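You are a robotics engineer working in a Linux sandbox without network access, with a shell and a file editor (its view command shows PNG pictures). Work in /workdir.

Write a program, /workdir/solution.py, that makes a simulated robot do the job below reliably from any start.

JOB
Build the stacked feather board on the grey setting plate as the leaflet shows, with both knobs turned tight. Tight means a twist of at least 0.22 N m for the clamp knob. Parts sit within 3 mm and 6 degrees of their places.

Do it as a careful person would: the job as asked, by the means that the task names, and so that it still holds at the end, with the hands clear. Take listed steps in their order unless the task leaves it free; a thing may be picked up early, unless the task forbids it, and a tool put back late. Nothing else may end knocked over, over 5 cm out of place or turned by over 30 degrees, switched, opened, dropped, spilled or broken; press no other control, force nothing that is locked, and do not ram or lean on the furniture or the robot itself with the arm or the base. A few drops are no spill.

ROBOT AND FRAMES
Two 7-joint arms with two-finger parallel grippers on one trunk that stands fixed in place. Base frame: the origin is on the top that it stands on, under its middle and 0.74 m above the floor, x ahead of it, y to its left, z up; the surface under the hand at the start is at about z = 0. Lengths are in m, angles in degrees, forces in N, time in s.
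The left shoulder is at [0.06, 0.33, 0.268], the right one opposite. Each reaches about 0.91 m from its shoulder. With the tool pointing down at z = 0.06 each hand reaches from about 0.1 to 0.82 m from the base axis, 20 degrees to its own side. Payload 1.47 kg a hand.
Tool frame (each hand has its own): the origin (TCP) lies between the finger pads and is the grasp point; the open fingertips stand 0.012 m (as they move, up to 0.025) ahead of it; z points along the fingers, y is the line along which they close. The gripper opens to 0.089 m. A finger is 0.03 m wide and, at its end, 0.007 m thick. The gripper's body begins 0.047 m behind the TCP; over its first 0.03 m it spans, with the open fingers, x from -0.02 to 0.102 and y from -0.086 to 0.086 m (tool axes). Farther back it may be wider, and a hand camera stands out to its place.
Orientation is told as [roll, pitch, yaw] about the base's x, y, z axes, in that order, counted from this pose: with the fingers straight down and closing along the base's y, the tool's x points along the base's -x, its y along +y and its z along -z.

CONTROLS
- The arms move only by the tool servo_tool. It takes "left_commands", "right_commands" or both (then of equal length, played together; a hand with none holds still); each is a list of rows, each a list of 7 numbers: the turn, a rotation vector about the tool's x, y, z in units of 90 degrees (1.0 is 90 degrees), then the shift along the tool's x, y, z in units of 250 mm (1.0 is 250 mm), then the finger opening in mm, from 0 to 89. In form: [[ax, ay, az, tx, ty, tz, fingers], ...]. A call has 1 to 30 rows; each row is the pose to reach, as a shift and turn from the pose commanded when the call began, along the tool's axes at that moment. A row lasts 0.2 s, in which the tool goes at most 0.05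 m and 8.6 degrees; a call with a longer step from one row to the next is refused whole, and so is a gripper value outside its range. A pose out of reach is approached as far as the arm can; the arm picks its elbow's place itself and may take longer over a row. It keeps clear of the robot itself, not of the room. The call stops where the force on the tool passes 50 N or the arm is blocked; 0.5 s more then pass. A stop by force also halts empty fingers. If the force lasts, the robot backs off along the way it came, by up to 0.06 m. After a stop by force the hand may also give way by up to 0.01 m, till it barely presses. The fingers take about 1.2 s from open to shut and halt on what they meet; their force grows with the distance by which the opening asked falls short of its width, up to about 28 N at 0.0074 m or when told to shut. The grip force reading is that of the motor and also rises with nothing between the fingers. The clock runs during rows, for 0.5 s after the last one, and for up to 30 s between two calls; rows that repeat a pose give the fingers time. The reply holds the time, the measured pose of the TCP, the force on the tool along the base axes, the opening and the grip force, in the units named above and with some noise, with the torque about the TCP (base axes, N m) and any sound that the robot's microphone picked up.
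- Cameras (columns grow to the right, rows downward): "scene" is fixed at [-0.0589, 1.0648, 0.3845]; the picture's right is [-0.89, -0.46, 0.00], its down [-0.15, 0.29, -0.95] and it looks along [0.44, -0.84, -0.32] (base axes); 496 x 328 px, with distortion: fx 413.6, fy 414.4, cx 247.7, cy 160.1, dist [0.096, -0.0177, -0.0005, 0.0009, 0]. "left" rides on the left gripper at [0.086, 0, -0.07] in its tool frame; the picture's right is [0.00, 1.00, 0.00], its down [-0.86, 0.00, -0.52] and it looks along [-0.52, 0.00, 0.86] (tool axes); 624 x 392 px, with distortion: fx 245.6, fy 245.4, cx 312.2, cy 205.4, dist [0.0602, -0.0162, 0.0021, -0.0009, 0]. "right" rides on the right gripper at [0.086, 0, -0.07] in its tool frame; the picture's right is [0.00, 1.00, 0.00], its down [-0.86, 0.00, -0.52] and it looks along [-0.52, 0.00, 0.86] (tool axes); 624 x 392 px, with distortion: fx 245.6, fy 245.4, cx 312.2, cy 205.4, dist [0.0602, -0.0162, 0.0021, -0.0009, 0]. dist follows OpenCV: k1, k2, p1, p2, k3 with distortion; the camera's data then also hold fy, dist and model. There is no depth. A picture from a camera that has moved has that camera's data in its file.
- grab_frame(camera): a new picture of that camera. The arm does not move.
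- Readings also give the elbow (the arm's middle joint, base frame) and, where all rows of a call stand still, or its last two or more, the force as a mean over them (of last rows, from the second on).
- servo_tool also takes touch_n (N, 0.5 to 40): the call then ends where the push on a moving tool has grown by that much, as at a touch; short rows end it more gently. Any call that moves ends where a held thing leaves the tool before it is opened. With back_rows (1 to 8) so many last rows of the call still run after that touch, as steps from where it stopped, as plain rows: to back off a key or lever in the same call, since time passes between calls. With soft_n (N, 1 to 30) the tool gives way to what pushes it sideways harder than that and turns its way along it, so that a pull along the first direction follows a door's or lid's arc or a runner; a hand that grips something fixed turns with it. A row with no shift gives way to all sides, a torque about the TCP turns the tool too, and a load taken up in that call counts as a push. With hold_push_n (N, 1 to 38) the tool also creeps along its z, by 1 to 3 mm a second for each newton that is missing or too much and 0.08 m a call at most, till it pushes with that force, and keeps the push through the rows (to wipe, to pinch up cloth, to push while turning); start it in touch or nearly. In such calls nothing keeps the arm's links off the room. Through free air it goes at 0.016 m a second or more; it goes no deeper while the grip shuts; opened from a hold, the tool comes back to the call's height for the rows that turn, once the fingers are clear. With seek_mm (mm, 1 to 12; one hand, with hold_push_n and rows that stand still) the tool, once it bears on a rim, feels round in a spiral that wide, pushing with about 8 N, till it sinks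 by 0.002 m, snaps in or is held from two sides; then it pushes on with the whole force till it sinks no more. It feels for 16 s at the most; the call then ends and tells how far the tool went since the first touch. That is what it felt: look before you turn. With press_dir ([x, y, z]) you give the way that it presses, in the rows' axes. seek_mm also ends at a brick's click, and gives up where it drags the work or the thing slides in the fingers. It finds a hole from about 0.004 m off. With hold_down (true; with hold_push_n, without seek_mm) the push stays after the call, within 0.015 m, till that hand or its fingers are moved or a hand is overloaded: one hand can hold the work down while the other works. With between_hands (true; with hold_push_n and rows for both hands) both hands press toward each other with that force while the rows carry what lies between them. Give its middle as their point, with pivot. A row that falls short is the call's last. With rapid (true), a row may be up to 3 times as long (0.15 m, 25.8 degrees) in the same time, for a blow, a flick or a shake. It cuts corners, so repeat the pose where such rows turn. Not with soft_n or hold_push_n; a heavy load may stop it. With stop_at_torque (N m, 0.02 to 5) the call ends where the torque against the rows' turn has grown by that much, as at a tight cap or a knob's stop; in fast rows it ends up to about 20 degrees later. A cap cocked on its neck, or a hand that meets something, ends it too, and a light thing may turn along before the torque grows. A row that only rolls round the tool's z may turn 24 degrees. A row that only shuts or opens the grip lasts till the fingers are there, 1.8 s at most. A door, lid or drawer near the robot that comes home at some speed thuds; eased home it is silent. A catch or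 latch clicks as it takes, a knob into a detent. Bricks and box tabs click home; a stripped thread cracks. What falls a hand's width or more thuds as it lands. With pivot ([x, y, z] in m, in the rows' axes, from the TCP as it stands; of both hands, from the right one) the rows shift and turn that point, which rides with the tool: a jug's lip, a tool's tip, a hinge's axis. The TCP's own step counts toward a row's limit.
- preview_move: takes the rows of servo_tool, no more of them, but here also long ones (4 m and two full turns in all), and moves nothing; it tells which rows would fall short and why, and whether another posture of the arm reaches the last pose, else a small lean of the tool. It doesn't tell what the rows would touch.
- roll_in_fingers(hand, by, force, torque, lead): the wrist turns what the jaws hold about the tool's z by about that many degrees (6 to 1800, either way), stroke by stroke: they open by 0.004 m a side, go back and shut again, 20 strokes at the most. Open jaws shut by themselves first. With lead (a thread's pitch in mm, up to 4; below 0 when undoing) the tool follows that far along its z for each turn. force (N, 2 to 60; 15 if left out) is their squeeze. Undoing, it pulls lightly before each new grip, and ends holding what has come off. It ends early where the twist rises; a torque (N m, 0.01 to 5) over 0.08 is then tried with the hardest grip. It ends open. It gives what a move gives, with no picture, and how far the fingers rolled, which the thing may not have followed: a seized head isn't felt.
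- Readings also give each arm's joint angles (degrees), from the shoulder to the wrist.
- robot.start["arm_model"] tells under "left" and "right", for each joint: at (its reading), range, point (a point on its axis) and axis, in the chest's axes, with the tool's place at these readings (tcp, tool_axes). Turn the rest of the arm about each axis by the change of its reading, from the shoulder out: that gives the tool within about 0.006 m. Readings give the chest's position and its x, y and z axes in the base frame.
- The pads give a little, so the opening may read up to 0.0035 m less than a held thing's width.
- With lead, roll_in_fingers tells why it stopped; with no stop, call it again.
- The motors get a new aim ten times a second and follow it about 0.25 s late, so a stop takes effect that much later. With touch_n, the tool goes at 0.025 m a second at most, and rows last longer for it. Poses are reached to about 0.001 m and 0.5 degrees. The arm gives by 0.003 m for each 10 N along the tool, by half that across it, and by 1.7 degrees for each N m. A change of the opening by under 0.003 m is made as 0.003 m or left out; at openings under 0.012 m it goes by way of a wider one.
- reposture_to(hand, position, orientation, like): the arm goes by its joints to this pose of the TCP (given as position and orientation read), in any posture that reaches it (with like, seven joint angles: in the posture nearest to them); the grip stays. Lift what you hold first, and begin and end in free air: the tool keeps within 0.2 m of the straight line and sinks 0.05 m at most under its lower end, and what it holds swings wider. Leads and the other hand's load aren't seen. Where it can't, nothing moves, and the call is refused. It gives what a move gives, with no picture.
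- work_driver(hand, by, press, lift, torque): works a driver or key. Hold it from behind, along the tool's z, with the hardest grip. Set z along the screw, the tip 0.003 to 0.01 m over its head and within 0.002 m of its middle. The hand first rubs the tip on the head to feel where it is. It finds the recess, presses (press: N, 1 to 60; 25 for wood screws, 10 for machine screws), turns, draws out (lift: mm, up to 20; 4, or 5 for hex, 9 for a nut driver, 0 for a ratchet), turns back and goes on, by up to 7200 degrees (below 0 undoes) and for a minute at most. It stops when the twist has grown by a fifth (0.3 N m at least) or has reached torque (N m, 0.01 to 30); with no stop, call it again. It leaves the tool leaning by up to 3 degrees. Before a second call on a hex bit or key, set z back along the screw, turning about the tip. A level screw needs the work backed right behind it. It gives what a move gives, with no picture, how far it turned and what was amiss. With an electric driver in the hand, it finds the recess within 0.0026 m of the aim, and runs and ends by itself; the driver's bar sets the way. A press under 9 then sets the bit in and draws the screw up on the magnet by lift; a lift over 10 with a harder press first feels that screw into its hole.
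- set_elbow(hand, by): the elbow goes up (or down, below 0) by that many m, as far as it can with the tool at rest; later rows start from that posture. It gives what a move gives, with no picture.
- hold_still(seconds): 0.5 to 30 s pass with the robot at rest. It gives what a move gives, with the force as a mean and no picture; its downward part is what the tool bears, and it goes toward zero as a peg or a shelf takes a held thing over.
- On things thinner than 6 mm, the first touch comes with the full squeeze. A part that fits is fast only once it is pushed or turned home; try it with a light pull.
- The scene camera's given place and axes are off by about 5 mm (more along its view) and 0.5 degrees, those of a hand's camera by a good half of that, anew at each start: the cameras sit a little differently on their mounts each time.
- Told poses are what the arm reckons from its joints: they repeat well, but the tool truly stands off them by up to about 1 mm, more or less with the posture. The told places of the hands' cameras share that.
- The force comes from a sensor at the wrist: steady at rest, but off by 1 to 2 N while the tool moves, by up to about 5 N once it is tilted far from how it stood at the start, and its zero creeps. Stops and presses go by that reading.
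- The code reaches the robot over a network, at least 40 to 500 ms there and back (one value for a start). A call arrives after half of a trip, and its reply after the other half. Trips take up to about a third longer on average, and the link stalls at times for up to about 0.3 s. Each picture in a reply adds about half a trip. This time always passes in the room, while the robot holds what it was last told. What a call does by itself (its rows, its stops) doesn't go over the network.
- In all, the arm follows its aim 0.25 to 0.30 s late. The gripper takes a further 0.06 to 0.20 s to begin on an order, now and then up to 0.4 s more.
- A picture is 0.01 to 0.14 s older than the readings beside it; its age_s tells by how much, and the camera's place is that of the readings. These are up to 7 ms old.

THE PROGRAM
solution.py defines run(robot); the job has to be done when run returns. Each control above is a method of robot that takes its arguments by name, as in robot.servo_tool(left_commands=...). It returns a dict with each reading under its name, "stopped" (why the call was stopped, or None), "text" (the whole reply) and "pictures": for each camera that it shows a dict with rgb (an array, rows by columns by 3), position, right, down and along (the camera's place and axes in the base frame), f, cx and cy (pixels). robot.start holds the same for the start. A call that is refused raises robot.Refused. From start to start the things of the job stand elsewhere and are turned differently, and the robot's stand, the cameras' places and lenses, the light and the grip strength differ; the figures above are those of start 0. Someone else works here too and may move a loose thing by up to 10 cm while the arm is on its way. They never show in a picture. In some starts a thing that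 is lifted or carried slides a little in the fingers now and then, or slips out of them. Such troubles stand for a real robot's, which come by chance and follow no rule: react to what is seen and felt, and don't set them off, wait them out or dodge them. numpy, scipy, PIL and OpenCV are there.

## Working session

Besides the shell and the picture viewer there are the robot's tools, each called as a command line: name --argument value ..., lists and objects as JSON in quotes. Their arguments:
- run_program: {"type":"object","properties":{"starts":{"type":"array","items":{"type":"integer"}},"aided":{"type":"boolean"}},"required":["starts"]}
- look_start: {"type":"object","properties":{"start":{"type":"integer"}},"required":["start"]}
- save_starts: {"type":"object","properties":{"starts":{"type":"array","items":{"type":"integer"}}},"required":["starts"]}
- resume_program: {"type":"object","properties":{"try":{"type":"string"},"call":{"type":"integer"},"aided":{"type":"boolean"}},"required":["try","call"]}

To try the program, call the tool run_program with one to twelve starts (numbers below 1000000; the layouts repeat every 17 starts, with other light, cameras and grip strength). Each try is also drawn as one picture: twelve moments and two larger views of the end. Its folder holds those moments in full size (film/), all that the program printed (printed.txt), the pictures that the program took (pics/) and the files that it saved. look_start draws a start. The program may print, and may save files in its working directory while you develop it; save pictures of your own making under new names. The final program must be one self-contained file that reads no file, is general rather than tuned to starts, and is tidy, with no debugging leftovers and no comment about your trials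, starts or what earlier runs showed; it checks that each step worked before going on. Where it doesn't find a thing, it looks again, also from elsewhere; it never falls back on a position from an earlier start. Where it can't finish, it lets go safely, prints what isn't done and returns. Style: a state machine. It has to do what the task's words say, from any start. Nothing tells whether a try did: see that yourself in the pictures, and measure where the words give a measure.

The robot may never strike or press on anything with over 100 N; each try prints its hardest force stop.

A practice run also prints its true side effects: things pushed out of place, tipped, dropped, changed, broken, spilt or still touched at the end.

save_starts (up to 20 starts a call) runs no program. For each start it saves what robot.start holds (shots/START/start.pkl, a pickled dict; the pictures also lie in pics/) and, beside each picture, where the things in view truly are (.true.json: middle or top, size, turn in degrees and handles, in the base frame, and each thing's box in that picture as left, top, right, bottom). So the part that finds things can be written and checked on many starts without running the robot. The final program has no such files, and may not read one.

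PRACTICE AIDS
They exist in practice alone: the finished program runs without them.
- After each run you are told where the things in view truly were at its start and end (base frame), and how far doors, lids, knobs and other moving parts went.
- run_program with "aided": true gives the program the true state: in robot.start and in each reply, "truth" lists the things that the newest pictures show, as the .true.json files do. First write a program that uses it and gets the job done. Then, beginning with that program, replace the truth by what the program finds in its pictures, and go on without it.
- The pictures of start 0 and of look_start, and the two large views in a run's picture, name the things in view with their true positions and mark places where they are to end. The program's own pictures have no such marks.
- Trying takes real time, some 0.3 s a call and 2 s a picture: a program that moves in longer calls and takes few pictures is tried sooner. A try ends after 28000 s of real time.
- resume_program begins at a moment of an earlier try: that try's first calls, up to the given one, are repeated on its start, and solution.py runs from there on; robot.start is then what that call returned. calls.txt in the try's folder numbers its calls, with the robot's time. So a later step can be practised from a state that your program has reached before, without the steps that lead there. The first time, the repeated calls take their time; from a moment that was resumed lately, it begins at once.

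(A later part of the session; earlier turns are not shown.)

```bash
cd /workdir; wc -l src/*.py; diff -r src /tmp/src_054 && echo same; cat src/c_vision.py
```

```text
   126 src/a_geometry.py
    71 src/b_parts.py
   370 src/c_vision.py
   247 src/d_arm.py
   240 src/e_bench.py
   224 src/f_plan.py
   822 src/g_job.py
  2100 total
same


# ------------------------------------------------------------------ pictures

def camera_frame(picture):
    T = np.eye(4)
    axes = np.column_stack([picture["right"], picture["down"], picture["along"]])
    T[:3, :3] = Rotation.from_matrix(axes).as_matrix()
    T[:3, 3] = picture["position"]
    return T


class View:
    """A picture of a hand's camera, with the tool's pose and a mask of what is hidden in it."""

    def __init__(self, picture, tool, mount, opening):
        self.rgb = picture["rgb"].astype(np.float32)
        self.focal = np.array([picture["f"], picture["fy"]])
        self.centre = np.array([picture["cx"], picture["cy"]])
        self.dist = picture["dist"]
        self.tool, self.mount = tool, mount
        self.hidden = self.covered([apply(tool, box) for box in finger_boxes(opening)], 3)
        self.hidden[:3] = self.hidden[-3:] = self.hidden[:, :3] = self.hidden[:, -3:] = True

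    @property
    def camera(self):
        return self.tool @ self.mount

    def tint(self):
        return against_wood(self.rgb)

    def pixels(self, points):
        """Where points given in the camera's frame show; those far outside the view go off the picture."""
        depth = np.maximum(points[..., 2], 0.003)
        x, y = np.clip(points[..., 0] / depth, -1.9, 1.9), np.clip(points[..., 1] / depth, -1.5, 1.5)
        k1, k2, p1, p2, k3 = self.dist
        r2 = x * x + y * y
        k = 1 + r2 * (k1 + r2 * (k2 + r2 * k3))
        return np.stack([x * k + 2 * p1 * x * y + p2 * (r2 + 2 * x * x),
                         y * k + 2 * p2 * x * y + p1 * (r2 + 2 * y * y)], -1) * self.focal + self.centre

    def project(self, points):
        return self.pixels(apply(inv(self.camera), points))

    def colours(self, pixels):
        grid = pixels.astype(np.float32)
        return np.maximum(cv2.remap(self.rgb, grid[..., 0], grid[..., 1], cv2.INTER_CUBIC), 0)

    def shows(self, pixels):
        rows, columns = self.hidden.shape
        return ~self.hidden[np.clip(pixels[..., 1].round(), 0, rows - 1).astype(int),
                            np.clip(pixels[..., 0].round(), 0, columns - 1).astype(int)]

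    def covered(self, solids, margin):
        """The pixels that convex solids cover, each given by its corners."""
        cover = np.zeros(self.rgb.shape[:2], np.uint8)
        for corners in solids:
            hull = cv2.convexHull(self.project(corners).round().astype(np.int32))
            cv2.fillConvexPoly(cover, hull, 1)
            cv2.polylines(cover, [hull], True, 1, max(2 * margin, 1))
        return cover > 0

    def showing(self, solids):
        """The pixels whose rays meet one of the solids above the table."""
        rows, columns = self.hidden.shape
        pixels = np.stack(np.meshgrid(np.arange(0.5, columns, 2), np.arange(0.5, rows, 2)), -1)
        distorted = ((pixels - self.centre) / self.focal).reshape(-1, 1, 2)
        rays = cv2.undistortPoints(distorted, np.eye(3), np.array(self.dist))
        rays, eye = cv2.convertPointsToHomogeneous(rays)[:, 0] @ self.camera[:3, :3].T, self.camera[:3, 3]
        met = solids.meet(eye, rays, eye[2] / np.maximum(-rays[:, 2], 0.01))
        return met.reshape(pixels.shape[:2]).repeat(2, 0).repeat(2, 1)

    def without(self, pixels):
        view = copy.copy(self)
        view.hidden = self.hidden | pixels
        return view


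# ------------------------------------------------------------------ fitting edges

def trace_edges(view, in_camera, edges, reach, broad):
    """Searches across each edge sample for the place where the face's colour ends.

    A broad face ends at the first other colour, so that the fringe of its shadow is not taken for it.
    Returns the pixels found, the search directions, which samples are in sight and which were found."""
    points = apply(in_camera, edges[:, :3])
    outward = edges[:, 3:] @ in_camera[:3, :3].T
    at = view.pixels(points)
    along = view.pixels(points + 1e-4 * np.cross(in_camera[:3, 2], outward)) - at
    along /= np.maximum(norm(along), 1e-9)[:, None]
    across = np.column_stack([along[:, 1], -along[:, 0]])
    across *= np.sign(((view.pixels(points + 1e-4 * outward) - at) * across).sum(1))[:, None]
    seen = view.shows(at - reach * across) & view.shows(at + reach * across)
    if seen.sum() < 5:
        return at, across, seen, np.zeros_like(seen)
    steps = np.arange(-reach - 3, reach + 3.1, 0.5)
    line = at[:, None] + across[:, None] * steps[:, None]
    profile = sum(view.colours(line + k * along[:, None]) for k in (-1, 0, 1)) / 3
    change = norm(profile[:, 7:-3] - profile[:, 3:-7])
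    inner, steps = np.log(profile[:, :-10] + 8), steps[5:-5]
    within = max(0, len(steps) // 2 - 3)
    unlike = norm(inner - np.median(inner[seen, within], axis=0))
    if broad:
        unlike[:, within:] = np.maximum.accumulate(unlike[:, within:], axis=1)
    merit = np.sqrt(change) * np.exp(-0.5 * (unlike / 0.45) ** 2 - 0.5 * (steps / reach) ** 2)
    row, i = np.arange(len(at)), merit[:, 1:-1].argmax(1) + 1
    for _ in range(3):
        i = np.clip(i + (change[row, i + 1] > change[row, i]) - (change[row, i - 1] > change[row, i]),
                    1, len(steps) - 2)
    before, peak, after = change[row, i - 1], change[row, i], change[row, i + 1]
    offset = steps[i] + 0.25 * np.clip((before - after) / np.minimum(before - 2 * peak + after, -1e-6), -2, 2)
    return at + across * offset[:, None], across, seen, seen & (peak > 9) & (np.abs(offset) < reach)


def align(sightings, place, count, reaches, broad):
    """Finds the `count` unknowns, each of unit spread, that lay edge models on their pictures.

    sightings are pairs of a view and edges; place(x) gives for each the model's frame in the camera's.
    Returns the unknowns, the share of the edge in sight and the share of that which matches."""
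    x = np.zeros(count)
    for reach in reaches:
        traced = [trace_edges(view, T, edges, reach, broad) for (view, edges), T in zip(sightings, place(x))]

        def misfit(y):
            return np.concatenate([((view.pixels(apply(T, edges[found, :3])) - at[found]) * across[found]).sum(1)
                                   for (view, edges), T, (at, across, _, found)
                                   in zip(sightings, place(y), traced)])

        for _ in range(3):
            error = misfit(x)
            slope = np.column_stack([(misfit(x + 0.01 * e) - error) / 0.01 for e in np.eye(count)])
            weight = 1 / (1 + (error / (0.2 * reach)) ** 2) ** 1.5 / 0.6 ** 2
            x = x - np.linalg.solve(slope.T @ (slope * weight[:, None]) + np.eye(count),
                                    slope.T @ (weight * error) + x)
    seen = np.concatenate([t[2] for t in traced])
    return x, seen.mean(), (np.abs(misfit(x)) < 0.7).sum() / max(seen.sum(), 8)


Fit = collections.namedtuple("Fit", "pose seen match")


def fit(sightings, guess, spread, reaches=(5, 3, 2, 1.5), axes=np.eye(4), broad=False):
    """Refines a pose; spread says how far it may be off along (mm) and about (degrees) axes that ride with it."""
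    spread = np.array(spread, float)
    free = np.flatnonzero(spread)
    to_cameras = [inv(view.camera) for view, _ in sightings]

    def moved(x):
        change = np.zeros(6)
        change[free] = x * spread[free]
        return guess @ axes @ pose(change[:3] * MM, change[3:]) @ inv(axes)

    x, seen, match = align(sightings, lambda y: [T @ moved(y) for T in to_cameras], len(free), reaches, broad)
    return Fit(moved(x), seen, match)


def facing(view, T, edges):
    """Which edge samples of a part at T lie on a side that is turned toward the camera."""
    return ((apply(inv(T), view.camera[:3, 3]) - edges[:, :3]) * edges[:, 3:]).sum(1) > 0


def silhouette(view, shape, T):
    """The edges along which a held part stands out.

    Those of a feather's head or a spacer are the far ones of its top and the near ones above its lead-in."""
    if shape is KNOB:
        return [KNOB_RING]
    if shape not in (FEATHER, SPACER):
        return [shape.edges]
    top, low = (rim(shape.outline, z, 0.6) for z in (shape.height / MM, 1.6 * (shape is FEATHER)))
    head, near = (top[:, 1] > 0) | (shape is SPACER), facing(view, T, top)
    return [top[head & ~near], low[head & near]]


# ------------------------------------------------------------------ finding parts on the table

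def between(value, low, high, soft):
    return np.clip(np.minimum(value - low, high - value) / soft + 0.5, 0, 1)


def colour_range(*bounds):
    """A test of how well tints lie within bounds, each given as low, high and softness."""
    return lambda *tint: np.prod([between(value, *bound) for value, bound in zip(tint, bounds)], axis=0)


WOOD = colour_range((-0.7, 0.3, 0.01), (-0.06, 0.06, 0.01), (-0.09, 0.09, 0.01))
PAPER = colour_range((-0.25, 2, 0.01), (0.06, 0.3, 0.01), (0.1, 0.45, 0.01))
GREY = colour_range((-1.2, -0.1, 0.2), (0.03, 0.4, 0.05), (0.13, 0.5, 0.08))
BLACK = colour_range((-5, -0.8, 0.3), (-0.1, 0.4, 0.1))
LOOKS = {  # a part's colour, and the least stencil score and edge match at which it counts as found
    PLATE: (GREY, 0.7, 0.3),
    BAR: (colour_range((-0.4, 0.8, 0.15), (0.03, 0.3, 0.05), (0.13, 0.45, 0.08)), 0.6, 0.6),
    BODY: (colour_range((-5, 5, 1), (0.42, 3, 0.2), (0.0, 0.45, 0.1)), 0.33, 0.55),
    FEATHER: (colour_range((0.08, 0.9, 0.14), (0.04, 0.2, 0.05), (0.0, 0.18, 0.05)), 0.33, 0.86),
    SPACER: (colour_range((-0.15, 0.8, 0.2), (0.06, 0.3, 0.05), (0.16, 0.45, 0.08)), 0.33, 0.75),
    KNOB: (lambda *tint: np.maximum(BLACK(*tint), GREY(*tint)), 0.33, 0.55),
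}


def tints(rgb):
    """Lightness, green over red and blue over green, as logarithms."""
    log = np.log(rgb + 4)
    return np.stack([log.mean(-1), log[..., 1] - log[..., 0], log[..., 2] - log[..., 1]], -1)


def against_wood(rgb):
    """The picture's tints less those of the bare table near each pixel."""
    tint = tints(cv2.GaussianBlur(rgb, (0, 0), 0.6))
    small = cv2.resize(tint, None, fx=0.25, fy=0.25, interpolation=cv2.INTER_AREA)
    warmth = -small[..., 1] - small[..., 2]
    lit = (small[..., 0] > 3.9) & (warmth < 0.85)
    usual = np.median(small[lit & (warmth >= np.percentile(warmth[lit], 93) - 0.1)], axis=0)
    bare = ((np.abs(small[..., 1] - usual[1]) < 0.065) & (np.abs(small[..., 2] - usual[2]) < 0.08)
            & (small[..., 0] > usual[0] - 0.7)).astype(np.float32)
    total, weight = 1e-5 * usual, 1e-5
    for width, share in ((7, 1), (25, 0.03)):
        total = total + share * cv2.GaussianBlur(small * bare[..., None], (0, 0), width)
        weight = weight + share * cv2.GaussianBlur(bare, (0, 0), width)[..., None]
    return tint - cv2.resize((total / weight).astype(np.float32), tint.shape[1::-1])


def plan_view(view, image, cells):
    """The image's values at a grid of places, and which of them are in sight."""
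    pixels = view.project(cells).astype(np.float32)
    return cv2.remap(image.astype(np.float32), pixels[..., 0], pixels[..., 1], cv2.INTER_LINEAR), view.shows(pixels)


def grid(low, high, height, grain):
    xs, ys = (np.arange(a, b, grain) for a, b in zip(low, high))
    return np.stack(np.meshgrid(xs, ys, [height]), -1)[:, :, 0]


@functools.lru_cache(None)
def stencil(shape, yaw):
    """Weights that reward the part's colour on its top face and punish it just outside."""
    size = int(shape.radius / shape.grain) + 5
    face = np.zeros((2 * size + 1,) * 2, np.uint8)
    for k, outline in enumerate([shape.outline] + (shape.holes if shape is not PLATE else [])):
        corners = apply(flat(0, 0, 0, yaw), lift(outline, 0))[:, :2] / shape.grain + size
        cv2.fillPoly(face, [(corners * 16).round().astype(np.int32)], int(k == 0), shift=4)
    ring = cv2.dilate(face, np.ones((3, 3), np.uint8), iterations=3) - face
    return ((4 if shape is LEAFLET else 1) * face / face.sum() - ring / ring.sum()).astype(np.float32)


def best_places(image, cells, shape, least):
    """Where the shape's stencil suits a plan view: pairs of pose and score, the best first."""
    best, best_yaw = np.zeros_like(image), np.zeros_like(image)
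    for yaw in shape.yaws:
        score = cv2.filter2D(image, -1, stencil(shape, yaw), borderType=cv2.BORDER_CONSTANT)
        best_yaw[score > best] = yaw
        best = np.maximum(best, score)
    peaks = np.argwhere((best > least) & (best == ndimage.maximum_filter(best, int(shape.radius / shape.grain))))
    return [(flat(*cells[row, column, :2], 0, best_yaw[row, column]), best[row, column])
            for row, column in sorted(peaks, key=lambda cell: -best[tuple(cell)])[:20]]


def detect(view, shape, middle, span):
    """The upright parts of one shape on the table within `span` of `middle`: pairs of pose and match."""
    colour, least_score, least_match = LOOKS[shape]
    cells = grid(middle - span - shape.radius, middle + span + shape.radius, shape.height, shape.grain)
    image, visible = plan_view(view, colour(*np.moveaxis(view.tint, -1, 0)), cells)
    spread, found = (3, 3, 0, 0, 0, 5 if shape.period else 0), []
    for guess, _ in best_places(image * visible, cells, shape, least_score):
        guesses = [guess] + [guess @ flat(0, y * MM, 0, 180) for y in (-6, 3) if shape is BODY]
        result = max((fit([(view, shape.edges)], T, spread) for T in guesses), key=lambda f: f.match)
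        rival = fit([(view, KNOB_ON_ITS_HEAD)], result.pose, spread, (7, 5, 3, 2, 1.5)).match if shape is KNOB else 0
        if result.seen > 0.85 and result.match > max(least_match, rival) and all(
                apart(result.pose, T) > 0.6 * shape.radius for T, _ in found):
            found.append((result.pose, result.match))
    return found


# ------------------------------------------------------------------ finding parts that have fallen

def skin_of(prisms, step):
    """Even samples over upright prisms (outline, low, high in mm): rows of position and outward direction."""
    def within(outline, point):
        return cv2.pointPolygonTest(outline.astype(np.float32), point[:2], False) > 0

    rows = []
    for outline, low, high in prisms:
        cells = grid(outline.min(0) + step / 2, outline.max(0), 0, step).reshape(-1, 3)[:, :2]
        inside = [cell for cell in cells if within(outline, cell)]
        rows += [np.hstack([lift(inside, z), [outward] * len(inside)]) for z, outward in ((low, -UP), (high, UP))]
        rows += [rim(outline, z, step) for z in np.arange(low + step / 2, high, step)]
    rows = np.vstack(rows)
    return rows[[not any(low < point[2] < high and within(outline, point) for outline, low, high in prisms)
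                 for point in rows[:, :3] / MM + rows[:, 3:] / 2]]


SKINS = {
    BAR: skin_of([(BAR.outline, 0, 9)] + [(circle(4, x), 9, 89) for x in STUD_X], 4.5),
    BODY: skin_of([(oblong(190, 22, 0, 0, 37), 0, 19), (oblong(190, 33, 0, 0, -32.5), 0, 19)]
                  + [(oblong(43, 42, 0, x, 5), 0, 19) for x in (-73.5, 73.5)], 10),
    FEATHER: skin_of([(FEATHER.outline, 0, 16)], 2.67),
    SPACER: skin_of([(SPACER.outline, 0, 28)], 4),
    KNOB: skin_of([(KNOB.outline, 12, 25), (circle(10.5), 0, 12)], 4),
}
RESTS = {  # the directions of a part's own frame that can point down when it lies at rest, from upright to upside down
    BAR: [-UP, (0, 1, 0), (0, -1, 0)],
    BODY: [-UP, UP],
    FEATHER: [-UP, (0.87, -0.5, 0), (-0.95, 0.31, 0), (0, 1, 0), UP],
    SPACER: [-UP, UP, (1, 0, 0)],
    KNOB: [-UP, (0.68, 0.5, -0.53), (0.81, 0.59, 0), UP],
}


def colour_mask(view, shape):
    return cv2.GaussianBlur(LOOKS[shape][0](*np.moveaxis(view.tint, -1, 0)).astype(np.float32), (0, 0), 1.5)


def colour_patches(views, shape, cells):
    """The places of a grid at which two views or more show a patch of the part's colour: pairs of vote and place."""
    values, visible = np.array([plan_view(view, colour_mask(view, shape), cells) for view in views]).swapaxes(0, 1)
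    agreed = np.where(visible, values, 1).min(0) * (visible.sum(0) >= 2)
    votes = ndimage.gaussian_filter(agreed, 2) - ndimage.gaussian_filter(agreed, 10)
    peaks = (votes > 0.13) & (votes == ndimage.maximum_filter(votes, 15))
    return list(zip(votes[peaks], cells[peaks]))


def lying_pose(views, shape, spot):
    """The pose in which a part, on something as high as `spot` and near it, best explains the patches of its colour.

    The steep faces of a pale part seldom show that colour. Returns the pose, and its match less that around it."""
    skin, masks, random = SKINS[shape], [colour_mask(view, shape) for view in views], np.random.default_rng(0)
    middle, steep = skin[:, :3].mean(0), 1 if shape in (KNOB, BODY) else 0.1

    def weigh(places, turns):
        points, normals = (rows @ turns.swapaxes(1, 2) for rows in (skin[:, :3] - middle, skin[:, 3:]))
        places = places - UP * points[..., 2].min(1)[:, None]
        points, up = points + places[:, None], np.interp(normals[..., 2], (0.5, 0.7), (steep, 1))
        score = full = 0
        for view, mask in zip(views, masks):
            colour, visible = plan_view(view, mask, points)
            rays = view.camera[:3, 3] - points
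            area = visible * np.maximum((rays * normals).sum(-1) / norm(rays), 0)
            score = score + (area * (colour * (0.3 + 0.7 * up) - (1 - colour) * 0.8 * up)).sum(1)
            full = full + (area * up).sum(1)
        return score, score / np.maximum(full, 0.12 * len(skin)), places

    def climb(place, turn, rounds, tipping):
        for share in rounds:
            jitter = np.vstack([np.zeros(6), random.normal(size=(24, 6))]) * share
            places = np.abs(UP * (place + jitter[:, :3] * 0.008 * tipping)) + (1, 1, 0) * (
                place + jitter[:, :3] * 0.2 * shape.radius)
            turns = Rotation.from_rotvec(jitter[:, 3:] * (0.3 * tipping, 0.3 * tipping, 0.25)).as_matrix() @ turn
            scores = weigh(places, turns)[0]
            place, turn = places[scores.argmax()], turns[scores.argmax()]
        return scores.max(), place, turn

    def best(guesses, count):
        return sorted(guesses, key=lambda guess: -guess[0])[:count]

    guesses = [climb(spot, flat(0, 0, 0, yaw)[:3, :3] @ swing(down, -UP)[:3, :3], (1, 1, 0.6), False)
               for down in RESTS[shape] for yaw in range(0, 360, 30)]
    guesses = best([climb(*guess[1:], np.geomspace(0.5, 0.08, 6), False) for guess in best(guesses, 16)], 5)
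    tipped = best([climb(*guess[1:], np.geomspace(1, 0.1, 20), True) for guess in guesses], 1)[0]
    _, place, turn = tipped if tipped[0] > 1.12 * guesses[0][0] else guesses[0]
    if shape is SPACER:
        axis = turn[:, 2] * np.copysign(1, turn[2, 2])
        turn = (flat(0, 0, 0, np.degrees(np.arctan2(axis[1], axis[0])))
                @ pose(turn=(0, np.degrees(np.arccos(min(axis[2], 1))), 0)))[:3, :3]
    _, match, places = weigh(place[None], turn[None])
    T = pose(places[0], Rotation.from_matrix(turn).as_rotvec(degrees=True)) @ pose(-middle)
    solid = [apply(T, skin[:, :3])]
    around = np.concatenate([mask[view.covered(solid, 10) & ~view.covered(solid, 4) & ~view.hidden]
                             for view, mask in zip(views, masks)])
    print("     match %.2f around %.2f" % (match[0], around.mean()), apply(T, middle)) if globals().get("VERBOSE") else 0  #dbg
    return T, match[0] - around.sum() / (len(around) + 1)
```

```bash
cd /workdir; cat src/e_bench.py
```

```text
# ------------------------------------------------------------------ the bench

class Part:
    def __init__(self, shape, T, fallen=False):
        self.shape, self.pose, self.fallen = shape, T, fallen

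    @property
    def middle(self):
        return apply(self.pose, SKINS[self.shape][:, :3].mean(0))

    @property
    def floor(self):
        return apply(self.pose, SKINS[self.shape][:, :3])[:, 2].min()

    def boxes(self):
        return [(self.pose @ T, half, rounding) for T, half, rounding in self.shape.bulk]


def corners_of(box):
    T, half, rounding = box
    return apply(T, np.array(list(itertools.product((-1, 1), repeat=3))) * (half + rounding))


def post(x, y, radius):
    """One of the robot's upright posts as an eight-sided prism, given in mm."""
    return [block(x, y, 150, 2 * radius, 0.83 * radius, 300, yaw) for yaw in (0, 45, 90, 135)]


def ahead_of(view):
    """The middle of the patch of table that a view shows best."""
    camera = view.camera
    return camera[:2, 3] + 0.8 * camera[2, 3] * camera[:2, 2]


def best_of(finds, least):
    """Of pairs of pose and match, the pose that matches best, or None where none matches well enough."""
    return max([(None, least), *finds], key=lambda find: find[1])[0]


def plate_edges(view, T):
    """The plate's edges that stand out from this side: its far rim, the groove and the screws at its corners."""
    outer = rim(PLATE.outline, 18, 3)
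    return np.vstack([outer[~facing(view, T, outer)], rim(PLATE.holes[0], 18, 3, True),
                      *[rim(screw, 18.7, 1.2, True) for screw in PLATE.holes[1:]]])


def calibrate(views, plate):
    """A camera's place on its hand and the plate's pose, from views of the plate all round."""
    def unknowns(x):
        return (views[0].mount @ pose(x[:3] * [3, 3, 5] * MM, x[3:6] * 0.4),
                plate @ flat(x[6] * 4 * MM, x[7] * 4 * MM, 0, x[8]))

    def place(x):
        mount, T = unknowns(x)
        return [inv(view.tool @ mount) @ T for view in views]

    x, _, match = align([(view, plate_edges(view, plate)) for view in views], place, 9, (12, 8, 5, 3, 2, 1.5), True)
    return *unknowns(x), match


class Bench:
    """What is known of the bench: bare table, things to keep clear of, and the loose parts."""

    def __init__(self, views, plate, chains):
        self.plate = Part(PLATE, plate)
        self.feet = [TRUNK] + [box for chain in chains for box in chain.column()]
        self.posts = post(0, 0, 30) + [box for chain in chains for box in post(*chain.base / MM, 46)]
        self.cells = grid((0, -0.9), (0.85, 1.1), 0, LEAFLET.grain)
        seen, wood, paper = np.zeros((3, *self.cells.shape[:2]), np.float32)
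        for view in views:
            near = norm(self.cells - view.camera[:3, 3]) < 0.6
            for total, colour in ((wood, WOOD), (paper, PAPER)):
                value, visible = plan_view(view, colour(*np.moveaxis(view.tint, -1, 0)), self.cells)
                total += value * (visible & near)
            seen += visible & near
        patches = ndimage.label(ndimage.binary_opening(wood > 0.7, iterations=2))[0]
        self.bare = np.isin(patches, np.flatnonzero(np.bincount(patches.ravel()) > 1500)) & (patches > 0)
        self.fixtures, self.loose, self.built = self.plate.boxes(), [], []
        self.hints = []  # where to look for missing parts: pairs of shape and place, the next one last
        self.add_wall_and_leaflets(paper > 0.5)
        self.gather(views, (BAR, BODY))
        self.add_foreign_things((seen > 0) & (wood < 0.7), paper > 0.5)
        self.gather(views, (FEATHER, SPACER, KNOB))
        for part in self.loose:
            self.bare |= norm(self.cells[..., :2] - part.middle[:2]) < part.shape.radius + 0.015

    def add_wall_and_leaflets(self, paper):
        rear = self.cells[0, self.bare.sum(0) > 8, 0].max()
        self.fixtures.append(block(rear / MM + 500, 0, 0, 1000, 4000, 2000))
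        for T, _ in best_places((~self.bare * (0.95 + 0.05 * paper)).astype(np.float32), self.cells, LEAFLET, 3):
            if (self.plate.pose[0, 3] + 0.1 < T[0, 3] < rear - 0.1
                    and paper[norm(self.cells - apply(T, (0, 0.05, 0))) < 0.15].mean() > 0.1):
                self.fixtures += Part(LEAFLET, T).boxes()

    def add_foreign_things(self, covered, paper):
        """Whatever else covers a long patch of the table is taken for a tall thing of another job."""
        covered[covered] = [cell[0] > 0.14 and self.on_table(cell) for cell in self.cells[covered]]
        known = Solids(self.fixtures + [box for part in self.loose for box in part.boxes()])
        covered[covered] = known.gaps(np.column_stack([self.cells[covered], np.zeros(covered.sum())])) > 0.025
        blobs, count = ndimage.label(ndimage.binary_opening(covered, iterations=2))
        for label in range(1, count + 1):
            places = self.cells[blobs == label][:, :2] / MM
            if np.ptp(places, axis=0).max() > 90:
                height = 270 if paper[blobs == label].mean() > 0.3 else 130
                self.fixtures += [block(*(band.min(0) + band.max(0)) / 2, 0, *np.ptp(band, axis=0), 2 * height, 0, 8)
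                                  for band in np.array_split(places, 3)]

    def outline(self):
        return cv2.convexHull(self.cells[self.bare][:, :2].astype(np.float32))

    def on_table(self, place):
        return cv2.pointPolygonTest(self.outline, place[:2].tolist(), True) > 0.013

    def is_open(self, T, room=0.008):
        """Whether a loose part could lie here: on the table, and not within something else."""
        return self.on_table(T[:, 3]) and Solids(self.fixtures).gap(np.array([[*T[:2, 3], 0.01, 0]])) > room

    def has_room(self, part):
        """Whether a part could be where it seems to be, without its middle being inside something else."""
        return self.on_table(part.middle) and Solids(self.fixtures).gap(np.array([[*part.middle, 0]])) > 0

    def lacks(self, shape):
        return sum(part.shape is shape for part in self.loose + self.built) < NEEDED[shape]

    def lose(self, part, place):
        """Forgets where a part is, and notes where to look for it."""
        for parts in (self.loose, self.built):
            parts[:] = [other for other in parts if other is not part]
        self.hints = [(shape, spot) for shape, spot in self.hints
                      if shape is not part.shape or norm(spot - place) > 0.02] + [(part.shape, place)]

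    def patches(self):
        """The middles of the patches that make up the bare table, the nearest to the plate last."""
        places = self.cells[self.bare][:, :2]
        squares = places // 0.25 @ (1, 4)
        middles = [places[squares == square].mean(0) for square in set(squares) if (squares == square).sum() > 200]
        return sorted(middles, key=lambda middle: -norm(middle - self.plate.pose[:2, 3]))

    def gather(self, views, shapes):
        """Takes, for each shape, the finds that the views agree on most."""
        for shape in shapes:
            finds = [pair for view in views for pair in detect(view, shape, ahead_of(view), 0.3)
                     if self.is_open(pair[0])]
            for _ in range(NEEDED[shape]):
                if finds:
                    best = max(finds, key=lambda pair: pair[1] + sum(
                        match for T, match in finds if apart(T, pair[0]) < 0.008
                        and abs(wrap(yaw_of(T) - yaw_of(pair[0]), shape.period or 1)) < 10))[0]
                    self.loose.append(Part(shape, best))
                    finds = [pair for pair in finds if apart(pair[0], best) > shape.radius * 0.8]

    def boxes(self, but=None):
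        return self.fixtures + [box for part in self.loose + self.built if part is not but for box in part.boxes()]

    def masked(self, view, part):
        """The view less what is hidden by things that stand as high as the part's top, or higher."""
        level = part.pose[2, 3] + part.shape.height - 0.002
        others = [corners_of(box) for other in {part, *self.loose, *self.built} for box in other.boxes()
                  if other is not part or box[2] > 0 and part.shape is BAR]
        return view.without(view.covered([corners for corners in others if corners[:, 2].max() > level], 1))

    def refit(self, view, part, spread, reaches=(5, 3, 2, 1.5)):
        """Fits a part where it is thought to be; a body on the studs may have been pushed along its slots."""
        built = part in self.built
        sightings = [(self.masked(view, part), KNOB_RING if built and part.shape is KNOB else part.shape.edges)]
        fits = [fit(sightings, part.pose, spread, reaches)]
        if built and part.shape is BODY and fits[0].match < 0.65:
            middle = raised(self.plate.pose @ GROOVE, part.pose[2, 3] - GROOVE[2, 3])
            fits += [fit(sightings, middle @ flat(0, y * MM, 0, yaw), spread, reaches)
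                     for y in (-4.5, -1.5, 1.5, 4.5) for yaw in (-2, 0, 2)]
        return max(fits, key=lambda result: result.match)

    def refit_plate(self, view):
        """Fits the plate, which shows how far the tool stands off its told pose; that is seldom far."""
        T = self.plate.pose
        fits = [fit([(self.masked(view, self.plate), plate_edges(view, T))], T, (1.2, 1.2, 1.2, 0, 0, 0.3),
                    (reach, 3, 2, 1.5), broad=True) for reach in (5, 3)]
        return max(fits, key=lambda result: result.match - 0.1 * norm(result.pose[:3, 3] - T[:3, 3]) / MM)

    def free_spots(self, part):
        """Places on the bare table with room around them for the part, the nearest to the plate first."""
        room = ndimage.distance_transform_edt(self.bare) * LEAFLET.grain
        spots = self.cells[::4, ::4][room[::4, ::4] > min(part.shape.radius, 0.05)]
        gaps = Solids(self.boxes(part)).gaps(np.column_stack([spots, np.zeros(len(spots))]))
        spots = spots[(gaps > min(part.shape.radius, 0.05) + 0.015) & (spots[:, 0] > 0.25)]
        return spots[np.argsort(norm(spots - self.plate.pose[:3, 3]) + 0.3 * norm(spots - part.pose[:3, 3]))]

    def update(self, view, middle, span=0.13):
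        """Brings the loose parts near `middle` up to date; returns those that the view shows."""
        shown = []
        for part in [part for part in self.loose if norm(part.pose[:2, 3] - middle) < span and not part.fallen]:
            result = self.refit(view, part, (3, 3, 0, 0, 0, 4 if part.shape.period else 0), reaches=(7, 5, 3, 2, 1.5))
            print("   see", part.shape.name, part.pose[:2, 3], "d %.1f seen %.2f match %.2f" % (apart(result.pose, part.pose) / MM, result.seen, result.match)) if result.match < 0.6 and result.seen > 0.5 else 0  #dbg
            if result.seen > 0.5 and result.match > LOOKS[part.shape][2] - 0.08:
                part.pose = result.pose
                shown.append(part)
            elif result.seen > 0.85 and result.match < 0.45 and apart(view.camera, part.pose) < view.camera[2, 3]:
                self.lose(part, part.pose[:2, 3])
        fallen = [part for part in self.loose if part.fallen]
        for shape in NEEDED:
            if sum(part.shape is shape for part in shown + self.built) < NEEDED[shape]:
                for T, _ in detect(view, shape, middle, span):
                    if self.is_open(T) and all(apart(T, part.pose) > 0.012 for part in shown + fallen):
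                        self.loose = [part for part in self.loose if part in shown or part.shape is not shape
                                      or apart(T, part.pose) > shape.radius]
                        shown.append(Part(shape, T))
                        self.loose.append(shown[-1])
        return shown

    def unexplained(self, view, shape):
        """The view less the robot's posts and the known things that could be taken for a part of this shape."""
        alike = {shape, *{KNOB: [PLATE], BAR: [SPACER]}.get(shape, [])}
        pixels = view.showing(Solids(self.posts if shape in (FEATHER, BODY) else self.fixtures[1:] + self.feet))
        for part in sorted([self.plate] + self.loose + self.built, key=lambda part: part.pose[2, 3]):
            if part.shape in alike or part.shape is BODY:
                pixels[view.covered(map(corners_of, part.boxes()), 3 * (part.shape in alike))] = part.shape in alike
        return view.without(pixels)

    def find_fallen(self, views, shape, middle, span, seat, likely=()):
        """How a missing part may lie near `middle`, on the table, the board or the seat: pairs of pose and match.

        `likely` are places where it is looked for in any case. What stands taller than the part may hide it."""
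        @functools.lru_cache(None)
        def onto(level):
            return [self.masked(view, Part(shape, flat(0, 0, level + 0.006))) for view in views]

        views = [self.unexplained(view, shape) for view in views]
        patches = [(1, spot) for spot in likely if views]
        bodies = [part.pose[2, 3] + BODY.height for part in self.built if part.shape is BODY]
        for level in {0, PLATE.height, seat[2, 3], *bodies} if len(views) > 1 and self.lacks(shape) else ():
            cells = grid(middle - span, middle + span, level + 0.7 * shape.height, 2.5 * shape.grain)
            for vote, cell in colour_patches(onto(level), shape, cells):
                if apart(pose(cell), self.plate.pose) < 0.14 if level else self.is_open(pose(cell), -0.005):
                    patches.append((vote, (*cell[:2], level)))
        finds = [lying_pose(onto(spot[2]), shape, np.array(spot)) for _, spot in sorted(patches)[:-6:-1]]
        print("   fallen", [round(float(m), 2) for _, m in finds])  #dbg
        return [(T, match) for T, match in finds if self.has_room(Part(shape, T))]
```

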